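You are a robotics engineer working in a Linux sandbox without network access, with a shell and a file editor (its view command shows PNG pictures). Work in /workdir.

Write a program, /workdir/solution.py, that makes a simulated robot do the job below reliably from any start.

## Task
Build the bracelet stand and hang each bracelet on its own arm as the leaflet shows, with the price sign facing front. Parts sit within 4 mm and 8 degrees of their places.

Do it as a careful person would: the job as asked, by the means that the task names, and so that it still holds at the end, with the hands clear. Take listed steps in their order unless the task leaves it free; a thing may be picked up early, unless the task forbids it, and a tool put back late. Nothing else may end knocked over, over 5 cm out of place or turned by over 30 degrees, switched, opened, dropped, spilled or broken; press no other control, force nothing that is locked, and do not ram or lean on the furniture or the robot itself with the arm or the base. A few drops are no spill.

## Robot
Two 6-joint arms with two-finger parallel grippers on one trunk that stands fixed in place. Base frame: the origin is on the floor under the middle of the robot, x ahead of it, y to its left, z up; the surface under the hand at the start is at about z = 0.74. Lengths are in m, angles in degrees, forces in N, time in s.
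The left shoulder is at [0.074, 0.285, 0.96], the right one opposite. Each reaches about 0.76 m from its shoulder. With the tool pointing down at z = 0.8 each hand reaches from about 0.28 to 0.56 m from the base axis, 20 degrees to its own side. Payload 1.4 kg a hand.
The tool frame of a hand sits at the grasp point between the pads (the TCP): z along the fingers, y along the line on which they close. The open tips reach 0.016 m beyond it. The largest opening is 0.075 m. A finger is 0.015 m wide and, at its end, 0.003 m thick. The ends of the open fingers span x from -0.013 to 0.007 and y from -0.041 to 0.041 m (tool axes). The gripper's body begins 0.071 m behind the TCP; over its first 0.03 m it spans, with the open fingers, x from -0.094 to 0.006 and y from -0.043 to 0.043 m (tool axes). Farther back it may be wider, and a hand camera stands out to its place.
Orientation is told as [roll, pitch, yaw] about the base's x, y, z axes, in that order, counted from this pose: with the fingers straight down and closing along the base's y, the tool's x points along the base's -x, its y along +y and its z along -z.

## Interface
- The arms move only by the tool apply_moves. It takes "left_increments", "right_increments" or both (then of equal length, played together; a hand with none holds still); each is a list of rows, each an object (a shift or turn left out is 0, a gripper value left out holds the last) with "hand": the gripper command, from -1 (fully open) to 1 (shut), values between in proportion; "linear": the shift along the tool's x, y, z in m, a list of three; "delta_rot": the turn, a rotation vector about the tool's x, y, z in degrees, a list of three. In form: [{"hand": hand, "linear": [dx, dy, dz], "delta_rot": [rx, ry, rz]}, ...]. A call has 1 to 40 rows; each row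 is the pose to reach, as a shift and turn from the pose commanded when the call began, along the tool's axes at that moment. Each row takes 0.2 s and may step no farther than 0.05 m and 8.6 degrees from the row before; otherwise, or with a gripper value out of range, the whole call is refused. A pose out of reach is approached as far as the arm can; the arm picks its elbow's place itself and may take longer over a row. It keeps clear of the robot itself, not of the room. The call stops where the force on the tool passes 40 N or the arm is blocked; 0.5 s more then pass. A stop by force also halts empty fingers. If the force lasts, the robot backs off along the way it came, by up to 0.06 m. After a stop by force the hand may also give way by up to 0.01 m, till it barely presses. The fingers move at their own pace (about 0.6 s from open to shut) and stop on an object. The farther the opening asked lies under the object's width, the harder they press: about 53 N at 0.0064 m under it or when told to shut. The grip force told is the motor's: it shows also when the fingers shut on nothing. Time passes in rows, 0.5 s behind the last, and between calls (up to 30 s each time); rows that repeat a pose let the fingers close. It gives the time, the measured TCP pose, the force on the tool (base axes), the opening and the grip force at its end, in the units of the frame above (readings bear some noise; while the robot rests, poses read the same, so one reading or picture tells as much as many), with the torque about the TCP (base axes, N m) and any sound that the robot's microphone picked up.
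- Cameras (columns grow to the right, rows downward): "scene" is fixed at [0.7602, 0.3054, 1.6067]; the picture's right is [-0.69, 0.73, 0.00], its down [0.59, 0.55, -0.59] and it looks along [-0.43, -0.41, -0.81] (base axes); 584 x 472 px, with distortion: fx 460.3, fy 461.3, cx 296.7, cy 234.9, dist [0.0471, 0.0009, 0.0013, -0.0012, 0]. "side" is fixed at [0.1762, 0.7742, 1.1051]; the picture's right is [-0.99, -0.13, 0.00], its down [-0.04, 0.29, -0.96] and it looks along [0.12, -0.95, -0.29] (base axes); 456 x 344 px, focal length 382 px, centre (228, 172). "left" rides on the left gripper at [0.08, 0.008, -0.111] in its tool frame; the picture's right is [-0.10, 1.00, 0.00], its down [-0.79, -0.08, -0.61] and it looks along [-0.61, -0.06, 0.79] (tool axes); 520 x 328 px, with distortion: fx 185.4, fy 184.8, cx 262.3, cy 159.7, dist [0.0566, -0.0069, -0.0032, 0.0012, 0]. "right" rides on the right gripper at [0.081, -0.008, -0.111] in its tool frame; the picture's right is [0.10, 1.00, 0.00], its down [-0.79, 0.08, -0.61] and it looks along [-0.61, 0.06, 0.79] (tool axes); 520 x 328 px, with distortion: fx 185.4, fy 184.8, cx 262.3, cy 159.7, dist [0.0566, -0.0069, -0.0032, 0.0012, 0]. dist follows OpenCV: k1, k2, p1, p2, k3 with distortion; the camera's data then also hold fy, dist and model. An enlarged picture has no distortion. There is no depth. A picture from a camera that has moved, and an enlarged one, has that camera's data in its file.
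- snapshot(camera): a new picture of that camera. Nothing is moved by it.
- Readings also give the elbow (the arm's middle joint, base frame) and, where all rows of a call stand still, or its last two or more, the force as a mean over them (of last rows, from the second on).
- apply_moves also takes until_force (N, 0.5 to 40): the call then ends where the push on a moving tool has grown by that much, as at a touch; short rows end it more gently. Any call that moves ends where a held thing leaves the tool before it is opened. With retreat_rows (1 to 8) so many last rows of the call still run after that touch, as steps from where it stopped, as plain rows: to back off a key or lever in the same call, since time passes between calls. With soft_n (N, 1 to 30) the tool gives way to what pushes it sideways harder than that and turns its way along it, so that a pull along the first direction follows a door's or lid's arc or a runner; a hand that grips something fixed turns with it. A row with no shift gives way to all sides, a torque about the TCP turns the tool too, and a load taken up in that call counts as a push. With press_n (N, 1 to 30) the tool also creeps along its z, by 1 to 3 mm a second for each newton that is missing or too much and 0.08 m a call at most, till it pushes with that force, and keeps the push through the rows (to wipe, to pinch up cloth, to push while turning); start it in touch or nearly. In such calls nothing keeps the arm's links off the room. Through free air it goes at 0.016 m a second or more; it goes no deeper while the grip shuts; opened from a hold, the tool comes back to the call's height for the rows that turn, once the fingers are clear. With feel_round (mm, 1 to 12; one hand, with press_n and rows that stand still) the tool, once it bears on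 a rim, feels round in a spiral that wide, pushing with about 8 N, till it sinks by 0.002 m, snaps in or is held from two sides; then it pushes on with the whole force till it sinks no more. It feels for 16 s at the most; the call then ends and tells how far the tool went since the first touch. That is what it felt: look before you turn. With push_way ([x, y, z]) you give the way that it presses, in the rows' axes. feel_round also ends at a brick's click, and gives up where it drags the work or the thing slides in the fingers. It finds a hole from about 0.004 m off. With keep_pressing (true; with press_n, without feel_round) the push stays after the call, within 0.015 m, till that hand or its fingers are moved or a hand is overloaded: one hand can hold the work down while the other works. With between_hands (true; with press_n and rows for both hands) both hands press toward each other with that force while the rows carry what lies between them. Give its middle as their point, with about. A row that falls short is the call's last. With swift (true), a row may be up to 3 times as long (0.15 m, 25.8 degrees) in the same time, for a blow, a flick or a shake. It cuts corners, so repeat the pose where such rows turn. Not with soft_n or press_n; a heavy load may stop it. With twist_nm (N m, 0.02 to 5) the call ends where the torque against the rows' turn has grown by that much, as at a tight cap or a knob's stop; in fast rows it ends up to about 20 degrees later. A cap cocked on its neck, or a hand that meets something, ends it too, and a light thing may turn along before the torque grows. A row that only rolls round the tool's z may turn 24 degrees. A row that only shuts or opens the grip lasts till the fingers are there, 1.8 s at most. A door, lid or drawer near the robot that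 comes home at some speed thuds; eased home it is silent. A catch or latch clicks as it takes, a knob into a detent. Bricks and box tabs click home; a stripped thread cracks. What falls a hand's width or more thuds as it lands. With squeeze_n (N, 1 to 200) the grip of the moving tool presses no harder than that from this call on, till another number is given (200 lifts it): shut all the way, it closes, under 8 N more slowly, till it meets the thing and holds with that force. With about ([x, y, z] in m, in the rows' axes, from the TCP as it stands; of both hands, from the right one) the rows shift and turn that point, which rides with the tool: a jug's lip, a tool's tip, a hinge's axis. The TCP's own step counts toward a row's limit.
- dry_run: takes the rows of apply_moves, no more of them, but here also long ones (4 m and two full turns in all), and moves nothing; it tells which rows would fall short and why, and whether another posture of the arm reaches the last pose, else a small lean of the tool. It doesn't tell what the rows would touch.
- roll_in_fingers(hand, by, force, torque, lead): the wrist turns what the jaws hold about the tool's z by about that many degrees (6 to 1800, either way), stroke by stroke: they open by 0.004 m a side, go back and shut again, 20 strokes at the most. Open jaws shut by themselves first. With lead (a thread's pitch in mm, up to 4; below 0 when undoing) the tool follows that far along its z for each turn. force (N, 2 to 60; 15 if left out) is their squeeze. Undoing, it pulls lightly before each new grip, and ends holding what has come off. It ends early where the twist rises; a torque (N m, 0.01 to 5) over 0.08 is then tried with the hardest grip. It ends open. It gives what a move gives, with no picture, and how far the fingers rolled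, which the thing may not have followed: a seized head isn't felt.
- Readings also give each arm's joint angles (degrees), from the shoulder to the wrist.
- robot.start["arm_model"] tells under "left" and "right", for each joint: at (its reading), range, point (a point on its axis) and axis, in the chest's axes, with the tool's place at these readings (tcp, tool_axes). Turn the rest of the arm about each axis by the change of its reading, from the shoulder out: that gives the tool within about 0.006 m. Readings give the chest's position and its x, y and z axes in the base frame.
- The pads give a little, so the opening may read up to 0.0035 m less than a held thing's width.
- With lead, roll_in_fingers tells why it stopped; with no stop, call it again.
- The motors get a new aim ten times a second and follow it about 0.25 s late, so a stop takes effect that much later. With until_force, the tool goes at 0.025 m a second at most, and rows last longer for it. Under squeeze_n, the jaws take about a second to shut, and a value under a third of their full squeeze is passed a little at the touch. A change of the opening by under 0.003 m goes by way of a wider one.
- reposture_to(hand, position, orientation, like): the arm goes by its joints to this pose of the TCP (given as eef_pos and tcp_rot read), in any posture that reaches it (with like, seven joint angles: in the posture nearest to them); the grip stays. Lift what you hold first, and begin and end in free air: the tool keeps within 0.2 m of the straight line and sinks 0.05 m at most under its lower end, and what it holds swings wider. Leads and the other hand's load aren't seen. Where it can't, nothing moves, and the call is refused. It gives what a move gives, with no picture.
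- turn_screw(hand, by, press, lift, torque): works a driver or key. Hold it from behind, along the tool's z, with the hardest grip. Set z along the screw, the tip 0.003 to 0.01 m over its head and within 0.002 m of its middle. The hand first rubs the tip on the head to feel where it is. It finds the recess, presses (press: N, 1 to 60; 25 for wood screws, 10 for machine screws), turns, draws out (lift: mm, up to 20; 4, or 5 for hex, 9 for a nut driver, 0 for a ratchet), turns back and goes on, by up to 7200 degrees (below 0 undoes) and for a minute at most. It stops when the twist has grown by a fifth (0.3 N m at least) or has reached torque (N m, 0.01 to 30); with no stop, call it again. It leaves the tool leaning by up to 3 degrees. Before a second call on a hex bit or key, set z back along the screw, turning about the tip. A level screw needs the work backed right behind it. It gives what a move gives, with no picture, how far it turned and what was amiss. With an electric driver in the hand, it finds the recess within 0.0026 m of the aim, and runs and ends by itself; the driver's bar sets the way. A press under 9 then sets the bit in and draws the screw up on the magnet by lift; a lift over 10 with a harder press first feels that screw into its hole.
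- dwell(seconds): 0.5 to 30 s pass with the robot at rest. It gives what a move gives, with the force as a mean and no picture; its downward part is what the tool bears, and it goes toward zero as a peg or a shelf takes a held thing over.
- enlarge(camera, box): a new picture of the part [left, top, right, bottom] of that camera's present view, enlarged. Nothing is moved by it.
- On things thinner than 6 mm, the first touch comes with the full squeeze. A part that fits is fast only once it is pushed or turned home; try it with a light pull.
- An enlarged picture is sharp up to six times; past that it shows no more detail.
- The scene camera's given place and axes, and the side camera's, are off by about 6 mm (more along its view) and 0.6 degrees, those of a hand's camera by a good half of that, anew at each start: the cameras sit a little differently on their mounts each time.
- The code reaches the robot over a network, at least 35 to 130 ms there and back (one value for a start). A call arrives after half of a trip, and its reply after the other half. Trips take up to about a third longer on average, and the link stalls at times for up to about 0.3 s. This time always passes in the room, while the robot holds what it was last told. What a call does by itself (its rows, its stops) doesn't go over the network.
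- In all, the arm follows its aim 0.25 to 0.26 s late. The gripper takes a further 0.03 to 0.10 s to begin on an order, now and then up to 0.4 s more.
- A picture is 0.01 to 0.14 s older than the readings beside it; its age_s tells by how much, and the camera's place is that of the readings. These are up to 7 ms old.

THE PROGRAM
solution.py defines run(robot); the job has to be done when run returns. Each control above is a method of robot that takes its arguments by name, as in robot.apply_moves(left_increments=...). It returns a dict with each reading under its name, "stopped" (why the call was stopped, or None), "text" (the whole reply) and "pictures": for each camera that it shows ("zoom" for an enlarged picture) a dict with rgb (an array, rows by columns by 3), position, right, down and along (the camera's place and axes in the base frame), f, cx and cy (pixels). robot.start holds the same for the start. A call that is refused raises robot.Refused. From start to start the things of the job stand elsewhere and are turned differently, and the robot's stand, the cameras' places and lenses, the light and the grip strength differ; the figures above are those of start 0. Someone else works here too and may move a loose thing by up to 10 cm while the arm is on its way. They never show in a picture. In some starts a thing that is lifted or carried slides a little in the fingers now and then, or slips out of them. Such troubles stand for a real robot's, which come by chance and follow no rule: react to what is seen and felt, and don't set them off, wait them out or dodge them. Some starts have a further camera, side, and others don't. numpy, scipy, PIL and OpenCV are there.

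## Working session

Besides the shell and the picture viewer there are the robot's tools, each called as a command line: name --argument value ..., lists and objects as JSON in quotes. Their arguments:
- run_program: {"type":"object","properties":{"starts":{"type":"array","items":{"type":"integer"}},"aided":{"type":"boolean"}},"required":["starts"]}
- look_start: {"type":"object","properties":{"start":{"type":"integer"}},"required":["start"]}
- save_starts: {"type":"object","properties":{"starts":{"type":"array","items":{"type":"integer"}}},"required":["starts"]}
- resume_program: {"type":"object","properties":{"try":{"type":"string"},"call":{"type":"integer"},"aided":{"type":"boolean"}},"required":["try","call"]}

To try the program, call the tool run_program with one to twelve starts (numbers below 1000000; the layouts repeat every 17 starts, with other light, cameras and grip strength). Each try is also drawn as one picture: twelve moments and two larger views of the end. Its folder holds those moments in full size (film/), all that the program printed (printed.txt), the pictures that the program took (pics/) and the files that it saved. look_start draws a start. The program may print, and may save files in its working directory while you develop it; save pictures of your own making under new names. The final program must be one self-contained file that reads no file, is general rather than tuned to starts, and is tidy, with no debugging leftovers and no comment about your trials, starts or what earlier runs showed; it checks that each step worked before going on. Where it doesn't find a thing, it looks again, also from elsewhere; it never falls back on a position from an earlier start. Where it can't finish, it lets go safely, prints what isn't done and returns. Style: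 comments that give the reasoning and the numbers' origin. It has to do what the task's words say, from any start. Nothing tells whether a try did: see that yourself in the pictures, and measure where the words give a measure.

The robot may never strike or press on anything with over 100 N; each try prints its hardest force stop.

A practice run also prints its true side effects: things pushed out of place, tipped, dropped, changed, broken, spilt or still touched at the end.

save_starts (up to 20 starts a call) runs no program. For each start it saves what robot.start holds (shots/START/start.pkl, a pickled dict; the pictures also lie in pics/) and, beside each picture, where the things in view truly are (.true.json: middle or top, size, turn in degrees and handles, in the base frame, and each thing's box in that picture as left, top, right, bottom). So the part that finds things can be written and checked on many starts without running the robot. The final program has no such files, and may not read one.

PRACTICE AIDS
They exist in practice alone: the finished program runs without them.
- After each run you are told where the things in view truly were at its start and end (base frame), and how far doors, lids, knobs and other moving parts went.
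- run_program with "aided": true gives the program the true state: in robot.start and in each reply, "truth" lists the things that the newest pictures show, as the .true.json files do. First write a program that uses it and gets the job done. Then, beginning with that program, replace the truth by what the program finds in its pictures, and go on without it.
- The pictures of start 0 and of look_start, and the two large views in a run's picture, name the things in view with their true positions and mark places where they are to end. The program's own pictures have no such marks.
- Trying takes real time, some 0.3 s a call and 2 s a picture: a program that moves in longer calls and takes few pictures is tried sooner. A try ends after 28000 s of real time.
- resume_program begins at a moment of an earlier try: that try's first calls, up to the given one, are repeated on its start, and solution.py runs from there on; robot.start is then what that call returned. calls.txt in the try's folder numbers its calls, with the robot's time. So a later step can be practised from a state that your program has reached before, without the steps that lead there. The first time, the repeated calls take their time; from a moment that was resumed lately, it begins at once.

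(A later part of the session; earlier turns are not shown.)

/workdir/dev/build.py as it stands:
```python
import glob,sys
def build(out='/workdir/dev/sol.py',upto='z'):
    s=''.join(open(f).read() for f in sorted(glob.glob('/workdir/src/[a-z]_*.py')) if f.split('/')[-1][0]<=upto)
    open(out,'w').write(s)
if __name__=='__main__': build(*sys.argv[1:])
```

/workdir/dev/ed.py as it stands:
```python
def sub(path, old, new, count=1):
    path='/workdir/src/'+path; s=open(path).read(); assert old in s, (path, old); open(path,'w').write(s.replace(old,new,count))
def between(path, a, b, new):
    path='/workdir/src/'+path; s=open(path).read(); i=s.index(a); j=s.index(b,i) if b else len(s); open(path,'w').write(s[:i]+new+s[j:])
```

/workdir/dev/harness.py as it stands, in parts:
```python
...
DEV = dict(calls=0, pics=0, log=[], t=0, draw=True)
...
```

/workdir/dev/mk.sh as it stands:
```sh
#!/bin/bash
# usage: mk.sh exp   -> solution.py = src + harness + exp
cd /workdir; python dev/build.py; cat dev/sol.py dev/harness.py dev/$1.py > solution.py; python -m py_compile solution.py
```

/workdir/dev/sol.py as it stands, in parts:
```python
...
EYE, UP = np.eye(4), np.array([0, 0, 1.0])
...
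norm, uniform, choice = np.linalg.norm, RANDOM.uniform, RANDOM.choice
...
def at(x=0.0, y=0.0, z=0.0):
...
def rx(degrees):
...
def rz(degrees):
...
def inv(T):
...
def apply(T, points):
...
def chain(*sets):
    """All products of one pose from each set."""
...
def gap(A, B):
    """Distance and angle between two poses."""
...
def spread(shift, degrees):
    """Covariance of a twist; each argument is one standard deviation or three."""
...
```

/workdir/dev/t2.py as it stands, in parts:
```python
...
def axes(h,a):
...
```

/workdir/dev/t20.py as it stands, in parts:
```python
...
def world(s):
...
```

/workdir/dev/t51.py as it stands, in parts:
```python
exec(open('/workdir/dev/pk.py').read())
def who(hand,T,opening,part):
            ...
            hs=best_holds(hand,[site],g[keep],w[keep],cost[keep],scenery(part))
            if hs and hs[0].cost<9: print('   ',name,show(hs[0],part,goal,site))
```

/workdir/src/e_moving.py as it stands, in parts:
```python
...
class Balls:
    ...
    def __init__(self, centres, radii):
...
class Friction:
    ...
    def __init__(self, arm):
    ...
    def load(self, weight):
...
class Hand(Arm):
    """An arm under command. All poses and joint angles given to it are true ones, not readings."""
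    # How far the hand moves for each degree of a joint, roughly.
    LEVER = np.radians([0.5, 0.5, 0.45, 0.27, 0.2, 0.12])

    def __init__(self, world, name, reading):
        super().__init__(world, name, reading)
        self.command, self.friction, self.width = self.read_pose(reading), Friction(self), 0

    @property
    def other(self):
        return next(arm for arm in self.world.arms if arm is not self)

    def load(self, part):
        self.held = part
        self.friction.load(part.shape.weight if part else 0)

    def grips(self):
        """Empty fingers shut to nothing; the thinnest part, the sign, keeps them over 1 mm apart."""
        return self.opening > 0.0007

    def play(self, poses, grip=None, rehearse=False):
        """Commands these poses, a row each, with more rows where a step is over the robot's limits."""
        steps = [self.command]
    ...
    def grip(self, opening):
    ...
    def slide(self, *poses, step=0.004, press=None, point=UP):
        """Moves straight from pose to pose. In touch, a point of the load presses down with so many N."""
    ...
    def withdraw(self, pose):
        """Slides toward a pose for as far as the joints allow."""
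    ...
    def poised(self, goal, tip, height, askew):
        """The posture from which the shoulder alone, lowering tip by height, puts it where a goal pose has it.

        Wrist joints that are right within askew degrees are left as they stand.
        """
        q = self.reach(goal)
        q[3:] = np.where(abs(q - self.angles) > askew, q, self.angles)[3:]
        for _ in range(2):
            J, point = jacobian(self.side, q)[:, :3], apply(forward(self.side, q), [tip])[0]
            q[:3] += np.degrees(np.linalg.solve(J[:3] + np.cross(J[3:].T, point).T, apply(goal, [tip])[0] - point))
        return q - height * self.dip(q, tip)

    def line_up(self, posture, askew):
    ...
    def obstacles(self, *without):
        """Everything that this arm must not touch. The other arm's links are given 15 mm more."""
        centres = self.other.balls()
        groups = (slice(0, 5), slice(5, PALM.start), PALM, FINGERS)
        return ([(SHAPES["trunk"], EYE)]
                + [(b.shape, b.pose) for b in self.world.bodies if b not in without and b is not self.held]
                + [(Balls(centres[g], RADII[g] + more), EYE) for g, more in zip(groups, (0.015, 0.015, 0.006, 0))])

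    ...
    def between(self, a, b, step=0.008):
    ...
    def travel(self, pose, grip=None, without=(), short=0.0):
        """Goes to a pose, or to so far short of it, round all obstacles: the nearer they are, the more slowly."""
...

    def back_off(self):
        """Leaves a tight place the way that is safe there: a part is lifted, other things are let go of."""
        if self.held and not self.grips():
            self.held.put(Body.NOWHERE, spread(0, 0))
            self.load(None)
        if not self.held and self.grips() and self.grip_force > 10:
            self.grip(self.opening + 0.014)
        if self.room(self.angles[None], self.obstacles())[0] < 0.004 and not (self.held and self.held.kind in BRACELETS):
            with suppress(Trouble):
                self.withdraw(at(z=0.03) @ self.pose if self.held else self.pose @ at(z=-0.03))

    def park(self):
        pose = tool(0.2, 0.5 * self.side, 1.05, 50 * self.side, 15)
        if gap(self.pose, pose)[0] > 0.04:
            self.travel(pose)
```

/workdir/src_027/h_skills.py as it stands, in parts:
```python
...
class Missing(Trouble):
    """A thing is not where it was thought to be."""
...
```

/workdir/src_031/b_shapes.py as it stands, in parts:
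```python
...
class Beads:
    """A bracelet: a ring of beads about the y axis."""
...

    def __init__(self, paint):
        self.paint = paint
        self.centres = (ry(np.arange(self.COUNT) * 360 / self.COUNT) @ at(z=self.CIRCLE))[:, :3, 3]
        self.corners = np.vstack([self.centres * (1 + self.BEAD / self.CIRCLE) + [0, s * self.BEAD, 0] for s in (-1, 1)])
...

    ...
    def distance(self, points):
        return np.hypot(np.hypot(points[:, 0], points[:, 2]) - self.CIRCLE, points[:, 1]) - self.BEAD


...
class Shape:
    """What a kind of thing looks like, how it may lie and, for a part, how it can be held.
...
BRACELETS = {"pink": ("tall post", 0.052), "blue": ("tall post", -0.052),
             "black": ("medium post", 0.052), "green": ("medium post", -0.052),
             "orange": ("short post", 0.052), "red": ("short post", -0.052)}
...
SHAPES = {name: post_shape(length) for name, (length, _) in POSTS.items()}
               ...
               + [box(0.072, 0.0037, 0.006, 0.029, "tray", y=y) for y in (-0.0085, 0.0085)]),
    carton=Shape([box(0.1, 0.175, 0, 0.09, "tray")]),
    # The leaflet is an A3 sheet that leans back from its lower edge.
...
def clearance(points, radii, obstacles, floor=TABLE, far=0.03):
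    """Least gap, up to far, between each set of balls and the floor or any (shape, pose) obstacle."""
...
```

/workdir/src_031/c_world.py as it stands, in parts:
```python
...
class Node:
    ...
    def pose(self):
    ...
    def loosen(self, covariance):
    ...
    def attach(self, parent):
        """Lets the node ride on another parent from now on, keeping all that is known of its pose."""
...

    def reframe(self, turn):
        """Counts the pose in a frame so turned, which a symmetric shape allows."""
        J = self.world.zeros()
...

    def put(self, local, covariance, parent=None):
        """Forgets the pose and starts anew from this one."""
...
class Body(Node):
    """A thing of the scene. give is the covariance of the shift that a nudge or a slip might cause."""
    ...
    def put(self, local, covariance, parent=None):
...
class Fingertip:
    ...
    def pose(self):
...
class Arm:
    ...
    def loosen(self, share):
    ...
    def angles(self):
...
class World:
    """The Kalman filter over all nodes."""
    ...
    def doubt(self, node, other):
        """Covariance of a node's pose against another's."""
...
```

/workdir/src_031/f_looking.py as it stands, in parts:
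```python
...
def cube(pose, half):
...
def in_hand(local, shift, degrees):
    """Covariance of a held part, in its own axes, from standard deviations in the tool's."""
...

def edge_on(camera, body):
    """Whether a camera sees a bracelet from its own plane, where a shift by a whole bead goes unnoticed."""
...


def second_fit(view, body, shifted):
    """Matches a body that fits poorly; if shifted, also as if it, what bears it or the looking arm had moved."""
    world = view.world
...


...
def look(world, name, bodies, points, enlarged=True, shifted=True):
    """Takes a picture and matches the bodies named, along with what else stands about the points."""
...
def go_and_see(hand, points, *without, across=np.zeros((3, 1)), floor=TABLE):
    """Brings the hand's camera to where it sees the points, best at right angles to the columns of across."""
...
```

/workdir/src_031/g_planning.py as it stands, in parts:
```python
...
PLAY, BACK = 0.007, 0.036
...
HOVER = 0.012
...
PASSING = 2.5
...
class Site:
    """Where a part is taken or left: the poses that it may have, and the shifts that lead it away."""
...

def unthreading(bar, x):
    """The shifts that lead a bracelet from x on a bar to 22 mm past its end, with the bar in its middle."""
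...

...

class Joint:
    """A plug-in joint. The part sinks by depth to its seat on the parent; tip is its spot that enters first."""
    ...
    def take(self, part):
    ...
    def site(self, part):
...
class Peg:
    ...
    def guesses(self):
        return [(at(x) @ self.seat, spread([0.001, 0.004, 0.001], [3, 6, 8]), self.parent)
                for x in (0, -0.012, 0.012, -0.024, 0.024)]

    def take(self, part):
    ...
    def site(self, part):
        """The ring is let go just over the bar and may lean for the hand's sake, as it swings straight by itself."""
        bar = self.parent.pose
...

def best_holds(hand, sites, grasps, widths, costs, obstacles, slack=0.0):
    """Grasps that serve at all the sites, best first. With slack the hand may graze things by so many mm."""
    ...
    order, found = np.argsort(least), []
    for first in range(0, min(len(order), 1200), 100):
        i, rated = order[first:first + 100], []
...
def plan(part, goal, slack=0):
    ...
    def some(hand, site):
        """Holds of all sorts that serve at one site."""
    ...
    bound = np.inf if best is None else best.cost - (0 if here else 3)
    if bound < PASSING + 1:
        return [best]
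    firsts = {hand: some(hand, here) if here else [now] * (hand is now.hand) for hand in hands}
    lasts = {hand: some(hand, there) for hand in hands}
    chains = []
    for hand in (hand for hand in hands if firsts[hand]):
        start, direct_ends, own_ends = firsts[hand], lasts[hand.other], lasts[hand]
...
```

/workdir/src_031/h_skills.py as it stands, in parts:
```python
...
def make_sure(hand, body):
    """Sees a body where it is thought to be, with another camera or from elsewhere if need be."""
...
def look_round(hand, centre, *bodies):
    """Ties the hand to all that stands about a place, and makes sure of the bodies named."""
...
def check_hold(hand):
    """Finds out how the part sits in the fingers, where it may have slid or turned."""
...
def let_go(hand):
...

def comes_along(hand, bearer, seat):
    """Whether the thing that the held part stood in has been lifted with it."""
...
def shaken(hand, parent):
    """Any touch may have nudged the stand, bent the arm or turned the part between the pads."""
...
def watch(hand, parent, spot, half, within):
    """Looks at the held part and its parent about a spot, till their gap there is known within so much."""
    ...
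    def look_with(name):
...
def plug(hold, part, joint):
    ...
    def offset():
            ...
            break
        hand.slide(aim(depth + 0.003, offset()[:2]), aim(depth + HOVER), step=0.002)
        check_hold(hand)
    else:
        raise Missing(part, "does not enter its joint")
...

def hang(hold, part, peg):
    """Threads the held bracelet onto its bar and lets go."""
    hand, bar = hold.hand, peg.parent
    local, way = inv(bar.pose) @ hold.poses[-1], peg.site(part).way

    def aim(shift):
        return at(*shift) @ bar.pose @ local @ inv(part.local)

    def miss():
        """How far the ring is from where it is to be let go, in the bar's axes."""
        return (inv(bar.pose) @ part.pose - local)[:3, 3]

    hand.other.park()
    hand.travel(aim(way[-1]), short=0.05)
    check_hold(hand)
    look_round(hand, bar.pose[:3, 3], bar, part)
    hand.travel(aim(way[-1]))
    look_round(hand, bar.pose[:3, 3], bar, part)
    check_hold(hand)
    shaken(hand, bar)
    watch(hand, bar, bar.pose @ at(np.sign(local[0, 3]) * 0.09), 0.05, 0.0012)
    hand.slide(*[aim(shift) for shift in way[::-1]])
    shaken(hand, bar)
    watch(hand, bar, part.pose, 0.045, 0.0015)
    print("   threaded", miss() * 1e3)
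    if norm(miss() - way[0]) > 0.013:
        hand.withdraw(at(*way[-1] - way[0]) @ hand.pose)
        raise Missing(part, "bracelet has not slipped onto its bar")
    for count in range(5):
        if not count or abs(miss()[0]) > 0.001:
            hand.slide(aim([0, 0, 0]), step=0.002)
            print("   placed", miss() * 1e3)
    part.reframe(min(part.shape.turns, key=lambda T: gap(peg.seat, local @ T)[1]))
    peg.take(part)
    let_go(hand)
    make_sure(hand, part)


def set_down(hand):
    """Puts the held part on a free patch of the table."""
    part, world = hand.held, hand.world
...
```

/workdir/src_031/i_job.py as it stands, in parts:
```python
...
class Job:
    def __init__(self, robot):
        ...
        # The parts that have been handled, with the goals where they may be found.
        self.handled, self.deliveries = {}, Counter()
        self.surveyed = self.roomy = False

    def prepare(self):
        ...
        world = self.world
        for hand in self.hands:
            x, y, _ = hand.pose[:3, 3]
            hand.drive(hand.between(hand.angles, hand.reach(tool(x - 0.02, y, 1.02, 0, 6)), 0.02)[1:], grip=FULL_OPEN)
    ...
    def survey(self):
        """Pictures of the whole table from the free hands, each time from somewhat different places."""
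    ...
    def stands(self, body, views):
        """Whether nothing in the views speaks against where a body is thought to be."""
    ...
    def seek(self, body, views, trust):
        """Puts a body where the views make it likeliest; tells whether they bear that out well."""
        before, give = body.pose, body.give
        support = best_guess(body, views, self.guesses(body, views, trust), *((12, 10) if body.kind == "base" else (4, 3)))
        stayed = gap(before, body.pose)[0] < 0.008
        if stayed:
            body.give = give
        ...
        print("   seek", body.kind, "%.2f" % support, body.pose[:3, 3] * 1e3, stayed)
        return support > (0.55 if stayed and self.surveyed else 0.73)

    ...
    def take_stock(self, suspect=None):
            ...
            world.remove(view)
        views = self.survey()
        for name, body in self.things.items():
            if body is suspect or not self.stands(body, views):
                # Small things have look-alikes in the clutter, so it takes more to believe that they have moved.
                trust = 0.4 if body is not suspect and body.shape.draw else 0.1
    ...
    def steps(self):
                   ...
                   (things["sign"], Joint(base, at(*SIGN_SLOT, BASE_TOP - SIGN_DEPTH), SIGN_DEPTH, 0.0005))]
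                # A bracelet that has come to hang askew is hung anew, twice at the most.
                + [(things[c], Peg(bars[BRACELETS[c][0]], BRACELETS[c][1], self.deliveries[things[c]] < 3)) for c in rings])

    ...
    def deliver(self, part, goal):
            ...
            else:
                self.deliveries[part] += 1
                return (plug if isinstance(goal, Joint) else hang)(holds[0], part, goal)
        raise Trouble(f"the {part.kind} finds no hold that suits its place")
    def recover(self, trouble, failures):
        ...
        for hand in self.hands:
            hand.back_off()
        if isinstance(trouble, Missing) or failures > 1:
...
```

```bash
cd /workdir && cat > /tmp/e.py <<'E'
import sys; sys.path.insert(0,'/workdir/dev')
from ed import *
f='g_planning.py'
between(f,'def unthreading(','class Joint','''def bar_through(part):
    """The bar that runs through a bracelet; None if there is none."""
    return next((bar for bar in part.world.bodies if bar.kind == "bar" and part.kind in BRACELETS and not bar.lost
                 and (abs((inv(bar.pose) @ part.pose)[:3, 3]) < [0.085, 0.02, 0.025]).all()), None)


def origin(part):
    """The site at which a part is taken. A bracelet that hangs is only raised off its bar."""
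    return Site(part.pose, [(0, 0, 0.005)] if bar_through(part) else [(0, 0, 0.015), (0, 0, 0.032)])


''')
sub(f,'''        return [(at(x) @ self.seat, spread([0.001, 0.004, 0.001], [3, 6, 8]), self.parent)
                for x in (0, -0.012, 0.012, -0.024, 0.024)]''','''        return [(at(x) @ self.seat @ rz(yaw), spread([0.001, 0.004, 0.001], [3, 6, 7]), self.parent)
                for x in (0, -0.012, 0.012, -0.024, 0.024) for yaw in (0, -18, 18)]''')
between(f,'        """The ring is let go just over','def best_holds','''        """The ring is let go just over the bar. A lean, for the hand's sake, swings out by itself; a twist stays."""
        bar, x = self.parent.pose, self.seat[0, 3]
        yaw, lean = (a.ravel() for a in np.meshgrid([-12, -4, 0, 4, 12], [-24, -12, 0, 12, 24]))
        poses = at(z=0.003) @ bar @ self.seat @ at(z=self.INSIDE) @ rz(yaw) @ rx(lean) @ at(z=-self.INSIDE)
        # It comes from 22 mm past the bar's end, with the bar in its middle.
        outs = [0] if bar_through(part) else np.linspace(0, 0.108 - abs(x), 3)
        way = [np.sign(x) * out * bar[:3, 0] + [0, 0, 0.008 * (len(outs) > 1)] for out in outs]
        others, balls = scenery(part, self.parent), part.shape.balls
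        room = np.min([clearance(apply(at(*s) @ poses, balls[:, :3]), balls[:, 3], others) for s in way], 0)
        costs = (yaw / 5) ** 2 + (lean / 20) ** 2 + 3 * np.exp(-room / 0.003)
        keep = np.argsort(costs)[:17]
        return Site(chain(poses[keep], part.shape.turns), way, np.repeat(costs[keep], len(part.shape.turns)))


def scenery(part, *without):
    """The obstacles that stay while a part is handled."""
    return [(SHAPES["trunk"], EYE)] + [b.obstacle for b in part.world.bodies if b not in (part, *without)]


''')
sub(f,'for first in range(0, min(len(order), 1200), 100):','for first in range(0, len(order), 100):')
sub(f,'''    if bound < PASSING + 1:
        return [best]
    firsts = {hand: some(hand, here) if here else [now] * (hand is now.hand) for hand in hands}
    lasts = {hand: some(hand, there) for hand in hands}
    chains = []
''','''    chains, givers = [], hands if bound > PASSING + 1 and not bar_through(part) else []
    firsts = {hand: some(hand, here) if here else [now] * (hand is now.hand) for hand in givers}
    lasts = {hand: some(hand, there) for hand in givers}
''')
sub(f,'for hand in (hand for hand in hands if firsts[hand]):','for hand in (hand for hand in givers if firsts[hand]):')
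f='c_world.py'
sub(f,'''    def reframe(self, turn):
        super().reframe(turn)''','''    @property
    def obstacle(self):
        """Shape and pose to keep clear of. The least touch turns a bracelet that hangs, so it counts as thicker."""
        return SHAPES["halo"] if self.kind in BRACELETS and isinstance(self.parent, Body) else self.shape, self.pose

    def reframe(self, turn):
        super().reframe(turn)''')
f='b_shapes.py'
sub(f,'''    def __init__(self, paint):
        self.paint = paint
''','''    def __init__(self, paint, margin=0.0):
        self.paint, self.margin = paint, margin
''')
sub(f,'points[:, 1]) - self.BEAD\n','points[:, 1]) - self.BEAD - self.margin\n')
sub(f,'''    carton=Shape(''','''    halo=Shape([Beads(None, 0.005)]),
    carton=Shape(''')
f='e_moving.py'
sub(f,'[(b.shape, b.pose) for b in self.world.bodies if b not in without and b is not self.held]','[b.obstacle for b in self.world.bodies if b not in without and b is not self.held]')
between(f,'    def back_off(self):','    def park','')
f='h_skills.py'
sub(f,'''def comes_along(''','''def back_off(hand):
    """Leaves a tight place the way that is safe there: a part is lifted, other things are let go of."""
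    part = hand.held
    if part and not hand.grips():
        part.put(Body.NOWHERE, spread(0, 0))
        hand.load(None)
    elif part and bar_through(part):
        part.attach(bar_through(part))
        hand.load(None)
    if not hand.held and hand.grips() and hand.grip_force > 10:
        hand.grip(hand.opening + 2 * PLAY)
    if hand.room(hand.angles[None], hand.obstacles())[0] < 0.004 and not (hand.held and part.kind in BRACELETS):
        with suppress(Trouble):
            hand.withdraw(at(z=0.03) @ hand.pose if hand.held else hand.pose @ at(z=-0.03))


def comes_along(''')
sub(f,'''    for _ in range(2):
        if doubt()[0] > within and go_and_see(hand.other, cube(spot, half / 2), part, parent, across=doubt()[1]):
            look_round(hand.other, spot[:3, 3])
            look_with(hand.other.name)
''','''    # Seen by its edge, the sign can seem surer of its place along the slot than it is.
    face_on = part.kind == "sign" and all(abs(ray(camera, part)[1]) < 0.5 for camera in world.cameras.values())
    for count in range(2):
        across = part.pose[:3, [0, 2]] if face_on and not count else doubt()[1]
        if (doubt()[0] > within or face_on and not count) and go_and_see(hand.other, cube(spot, half / 2), part, parent, across=across):
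            look_round(hand.other, spot[:3, 3])
            look_with(hand.other.name)
''')
sub(f,'''        hand.slide(aim(depth + 0.003, offset()[:2]), aim(depth + HOVER), step=0.002)
''','''        hand.slide(aim(depth + 0.003, offset()[:2]), aim(depth + HOVER), step=0.002)
        part.loosen(in_hand(part.local, [0.002, 0.0003, 0.002], [0.3, 2, 0.3]))
''')
between(f,'def hang(hold','def set_down','''def hang(hold, part, peg):
    """Threads the held bracelet onto its bar, unless it is on already, and lets go."""
    hand, bar = hold.hand, peg.parent
    local, way = inv(bar.pose) @ hold.poses[-1], peg.site(part).way

    def aim(shift):
        return at(*shift) @ bar.pose @ local @ inv(part.local)

    def miss():
        """How far the ring is from where it is to be let go, in the bar's axes."""
        return (inv(bar.pose) @ part.pose - local)[:3, 3]

    print("   twist %.0f lean %.0f" % (np.degrees(np.arctan(local[1, 1] / local[0, 1])), np.degrees(np.arcsin(local[2, 1]))))
    if not bar_through(part):
        hand.other.park()
        hand.travel(aim(way[-1]), short=0.05)
        check_hold(hand)
        look_round(hand, bar.pose[:3, 3], bar, part)
        hand.travel(aim(way[-1]))
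        look_round(hand, bar.pose[:3, 3], bar, part)
        check_hold(hand)
        shaken(hand, bar)
        watch(hand, bar, bar.pose @ at(np.sign(local[0, 3]) * 0.09), 0.05, 0.0012)
    hand.slide(*[aim(shift) for shift in way[::-1]])
    shaken(hand, bar)
    watch(hand, bar, part.pose, 0.055, 0.0015)
    print("   threaded", miss() * 1e3)
    if norm(miss() - way[0]) > 0.013:
        hand.withdraw(at(*way[-1] - way[0]) @ hand.pose)
        raise Missing(part, "bracelet has not slipped onto its bar")
    for count in range(5):
        if not count or abs(miss()[0]) > 0.001:
            hand.slide(aim([0, 0, 0]), step=0.002)
            print("   placed", miss() * 1e3)
    part.reframe(min(part.shape.turns, key=lambda T: gap(peg.seat, local @ T)[1]))
    peg.take(part)
    let_go(hand)
    look(hand.world, hand.name, [], part.pose[None, :3, 3], enlarged=False, without=part)
    make_sure(hand, part)


''')
sub(f,'''    look(hand.world, hand.name, [], part.pose[None, :3, 3], enlarged=False, without=part)
''','''    look_round(hand, bar.pose[:3, 3], bar)
''')
f='f_looking.py'
between(f,'def edge_on(','def second_fit','''def ray(camera, body):
    """The direction in which a body has a camera, in the body's axes."""
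    eye = (inv(body.pose) @ camera.pose)[:3, 3]
    return eye / norm(eye)


def edge_on(camera, body):
    """Whether a camera sees a bracelet from its own plane, where a shift by a whole bead goes unnoticed."""
    return body.kind in BRACELETS and abs(ray(camera, body)[1]) < 0.25


''')
f='i_job.py'
sub(f,'hand.back_off()','back_off(hand)',5)
sub(f,'''        self.surveyed = self.roomy = False
''','''        self.known, self.surveyed, self.roomy = {}, False, False
''')
sub(f,'''        before, give = body.pose, body.give
''','''        before, give = self.known[body]
''')
sub(f,'''        stayed = gap(before, body.pose)[0] < 0.008
''','''        stayed = gap(before, body.pose)[0] < 0.008 and not body.lost
''')
sub(f,'''        views = self.survey()
        for name''','''        views = self.survey()
        self.known = {body: (body.pose, body.give) for body in self.things.values()}
        for name''')
sub(f,'''            if body is suspect or not self.stands(body, views):
''','''            if bar_through(body):
                # A hand may have brushed it, which only a close look tells.
                doubtful.append((body, views, 0))
            elif body is suspect or not self.stands(body, views):
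''')
sub(f,"return support > (0.55 if stayed and self.surveyed else 0.73)","return support > (0.55 if stayed else 0.73)")
sub(f,"is hung anew, twice at the most","is set right, twice at the most")
E
python /tmp/e.py; cat >> dev/harness.py <<'E'
_call3 = World.call
def call3(self, control, **a):
    r = _call3(self, control, **a); T = r.get('truth')
    if T:
        T = T['things'] if isinstance(T, dict) else T; last = DEV.setdefault('last', {}); held = [h.held.kind.split()[0] for h in self.arms if h.held]
        for t in T:
            n = t['name']
            if ' bar' in n or 'holder' in n: continue
            now = np.r_[np.array(t['centre']) * 1e3, t['yaw']]; d = now - last.get(n, now); d[3] = (d[3] + 90) % 180 - 90
            if any(k in n for k in held): last.pop(n, None); continue
            if n not in last or norm(d[:3]) > 2.5 or abs(d[3]) > 2.5 and 'cone' not in n:
                if n in last: print('  TRUTH', DEV['calls'], n, d)
                last[n] = now
    return r
World.call = call3
E
python dev/build.py; export OMP_NUM_THREADS=1 OPENBLAS_NUM_THREADS=1; sed -i 's/if hs and hs\[0\].cost<9/if hs and hs[0].cost<12/; s/for name,keep in .*/for name,keep in (("any",cost>-1),):/' dev/t51.py; time python dev/t51.py
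```

```text
45 orange
    any left 5.4 roll 23 yaw -0 lean -0 room 0.4 bar/cam head 15
    any right 5.7 roll 29 yaw -0 lean -0 room 0.4 bar/palm head 9
45 red
    any right 4.7 roll 13 yaw -0 lean -0 room 0.9 bar/finger head 14
45 black
    any left 5.2 roll 3 yaw -0 lean -12 room 2.1 bar/finger head 10
    any right 5.0 roll 0 yaw -0 lean -0 room 1.8 bar/finger head 11
45 green
    any right 2.8 roll 0 yaw -0 lean -0 room 3.3 bar/finger head 27
35 orange
    any left 5.4 roll 25 yaw -0 lean -0 room 0.2 bar/finger head 32
35 red
    any right 5.5 roll 23 yaw -0 lean -0 room 0.2 bar/cam head 25
35 black
    any left 3.2 roll 0 yaw 0 lean -0 room 3.4 bar/finger head 18
35 green
    any left 5.3 roll 0 yaw 0 lean 0 room 1.5 bar/finger head 11
    any right 4.4 roll 5 yaw 0 lean 12 room 2.8 bar/finger head 17
47 orange
    any left 4.2 roll 0 yaw 0 lean -12 room 3.2 bar/finger head 13
    any right 3.2 roll 0 yaw 0 lean -0 room 3.4 bar/finger head 10
47 red
    any left 8.3 roll 65 yaw 0 lean 24 room 1.1 bar/finger head 5
    any right 2.9 roll 0 yaw 0 lean -0 room 3.3 bar/finger head 19
47 black
    any left 3.4 roll 0 yaw -0 lean 0 room 3.5 bar/finger head 13
    any right 3.2 roll 0 yaw -0 lean 0 room 3.5 bar/finger head 18
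47 green
    any left 6.5 roll 60 yaw -0 lean 12 room 1.1 bar/finger head 16
    any right 3.0 roll 0 yaw -0 lean 0 room 3.5 bar/finger head 23
real	2m40.180s
user	2m37.600s
sys	0m0.400s
```

```bash
cd /workdir && cat > /tmp/e.py <<'E'
import sys; sys.path.insert(0,'/workdir/dev')
from ed import *
f='i_job.py'
sub(f,'self.handled, self.deliveries =','self.handled, self.touch_ups =')
sub(f,'self.deliveries[things[c]] < 3','self.touch_ups[things[c]] < 2')
sub(f,'''                self.deliveries[part] += 1
''','')
sub(f,'''        for hand in self.hands:
            if hand.held not in (None, part):''','''        self.touch_ups[part] += bool(bar_through(part))
        for hand in self.hands:
            if hand.held not in (None, part):''')
E
python /tmp/e.py; python dev/build.py; export OMP_NUM_THREADS=1 OPENBLAS_NUM_THREADS=1; cat dev/fake.py; (timeout 500 python dev/fake.py 4 2>&1 | tail -5) & (timeout 500 python dev/fake.py 11 2>&1 | tail -5); wait
```

```text
"""Smoke test without the simulator: ideal sight, arms with a friction band."""
import sys,time,os,io,contextlib
import numpy as np, sol
from sol import *
from mont import load
from feas import layout
class Fake:
    class Refused(Exception): pass
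    def __init__(self,s):
        self.start=load(s); self.r={k:v for k,v in self.start.items() if k.startswith(('left','right'))}; self.n=0; self.t=0
    def bind(self,W):
        self.W=W; self.cmd={a.name:a.command.copy() for a in W.arms}; self.q={a.name:a.q.copy() for a in W.arms}
    def dry_run(self,**k): self.dry=getattr(self,'dry',0)+1; return {'text':'every row is in reach'}
    def apply_moves(self,**k):
        (key,rows),=k.items(); n=key.split('_')[0]; a=next(a for a in self.W.arms if a.name==n); self.n+=1; self.t+=.5+.2*len(rows)
        F=Friction(a)
        if a.held: F.trim[12]=a.held.shape.weight
        for r in rows:
            T=self.cmd[n]@from_twist(np.r_[r['linear'],np.radians(r['delta_rot'])]); aim=inverse(a.side,T); q=self.q[n]
            if not np.isnan(aim).any(): self.q[n]=np.clip(q,aim-F.lead(q,np.ones(6))[0],aim-F.lead(q,-np.ones(6))[0])
            if 'hand' in r:
                w=(1-r['hand'])/2*.075; self.r[n+'_grip_width']=w if w>0 else self.width-.0007
        self.cmd[n]=T; P=forward(a.side,self.q[n])
        self.r[n+'_eef_pos']=P[:3,3]; self.r[n+'_tcp_rot']=Rotation.from_matrix((P@inv(DOWN))[:3,:3]).as_euler('xyz',degrees=True)
        return dict(self.r,stopped=None,text='')
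def trial(s):
    R=Fake(s); job=Job(R); W=job.world; R.bind(W); W.P*=0; out=[]; t0=time.time()
    sol.look=lambda w,n,b,*a,**k:dict.fromkeys(b,True); sol.shaken=lambda *a:0
    World.doubt=lambda *a:np.eye(6)*1e-10
    def stock(self,suspect=None):
        for h in self.hands: h.park()
        if self.surveyed: return
        k=0; self.surveyed=True; slots=list(self.slots.values())
        for n,(kind,T) in layout(s).items():
            if kind=='trunk': continue
            if kind=='bar': k+=1; n=f'bar {k}'
            (slots.pop() if kind=='slot' else self.things[n]).local=T
    Job.prepare=lambda self:0
    Job.take_stock=stock
    def close(hold,part): R.width=hold.width; return _close(hold,part)
    sol.close_on=close
    def rec(self,t,f): out.append(f'[{self.undone()[0][0].kind if self.undone() else ""}: {t}]'); _rec(self,t,f)
    Job.recover=rec
    for n in ('drag','take_over','set_down'): setattr(sol,n,lambda *a,n=n:(out.append(n+(str(a[1].round(3)) if n=='drag' else ':'+a[-1].kind if n=='take_over' else '')),ORIG[n](*a)))
    with open(f'/tmp/fake{s}.txt','w') as f, contextlib.redirect_stdout(f):
        for h in job.hands:
            x,y,_=h.pose[:3,3]; h.drive(h.between(h.angles,h.reach(tool(x-.02,y,1.02,0,6)),.02)[1:])
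        job.work(); job.leave()
    print(s,' '.join(out),'| undone',len(job.undone()),'calls',R.n,'dry',getattr(R,'dry',0),'t %.0f cpu %.0f'%(R.t,time.time()-t0),flush=True)
_close,_rec=sol.close_on,Job.recover; ORIG={n:getattr(sol,n) for n in ('drag','take_over','set_down')}
for s in sys.argv[1:]: trial(int(s))
4  | undone 0 calls 217 dry 7 t 796 cpu 23
11 take_over:green | undone 0 calls 214 dry 0 t 743 cpu 72
```

```bash
cd /workdir && bash dev/mk.sh exp3
```

```text
(no output)
```

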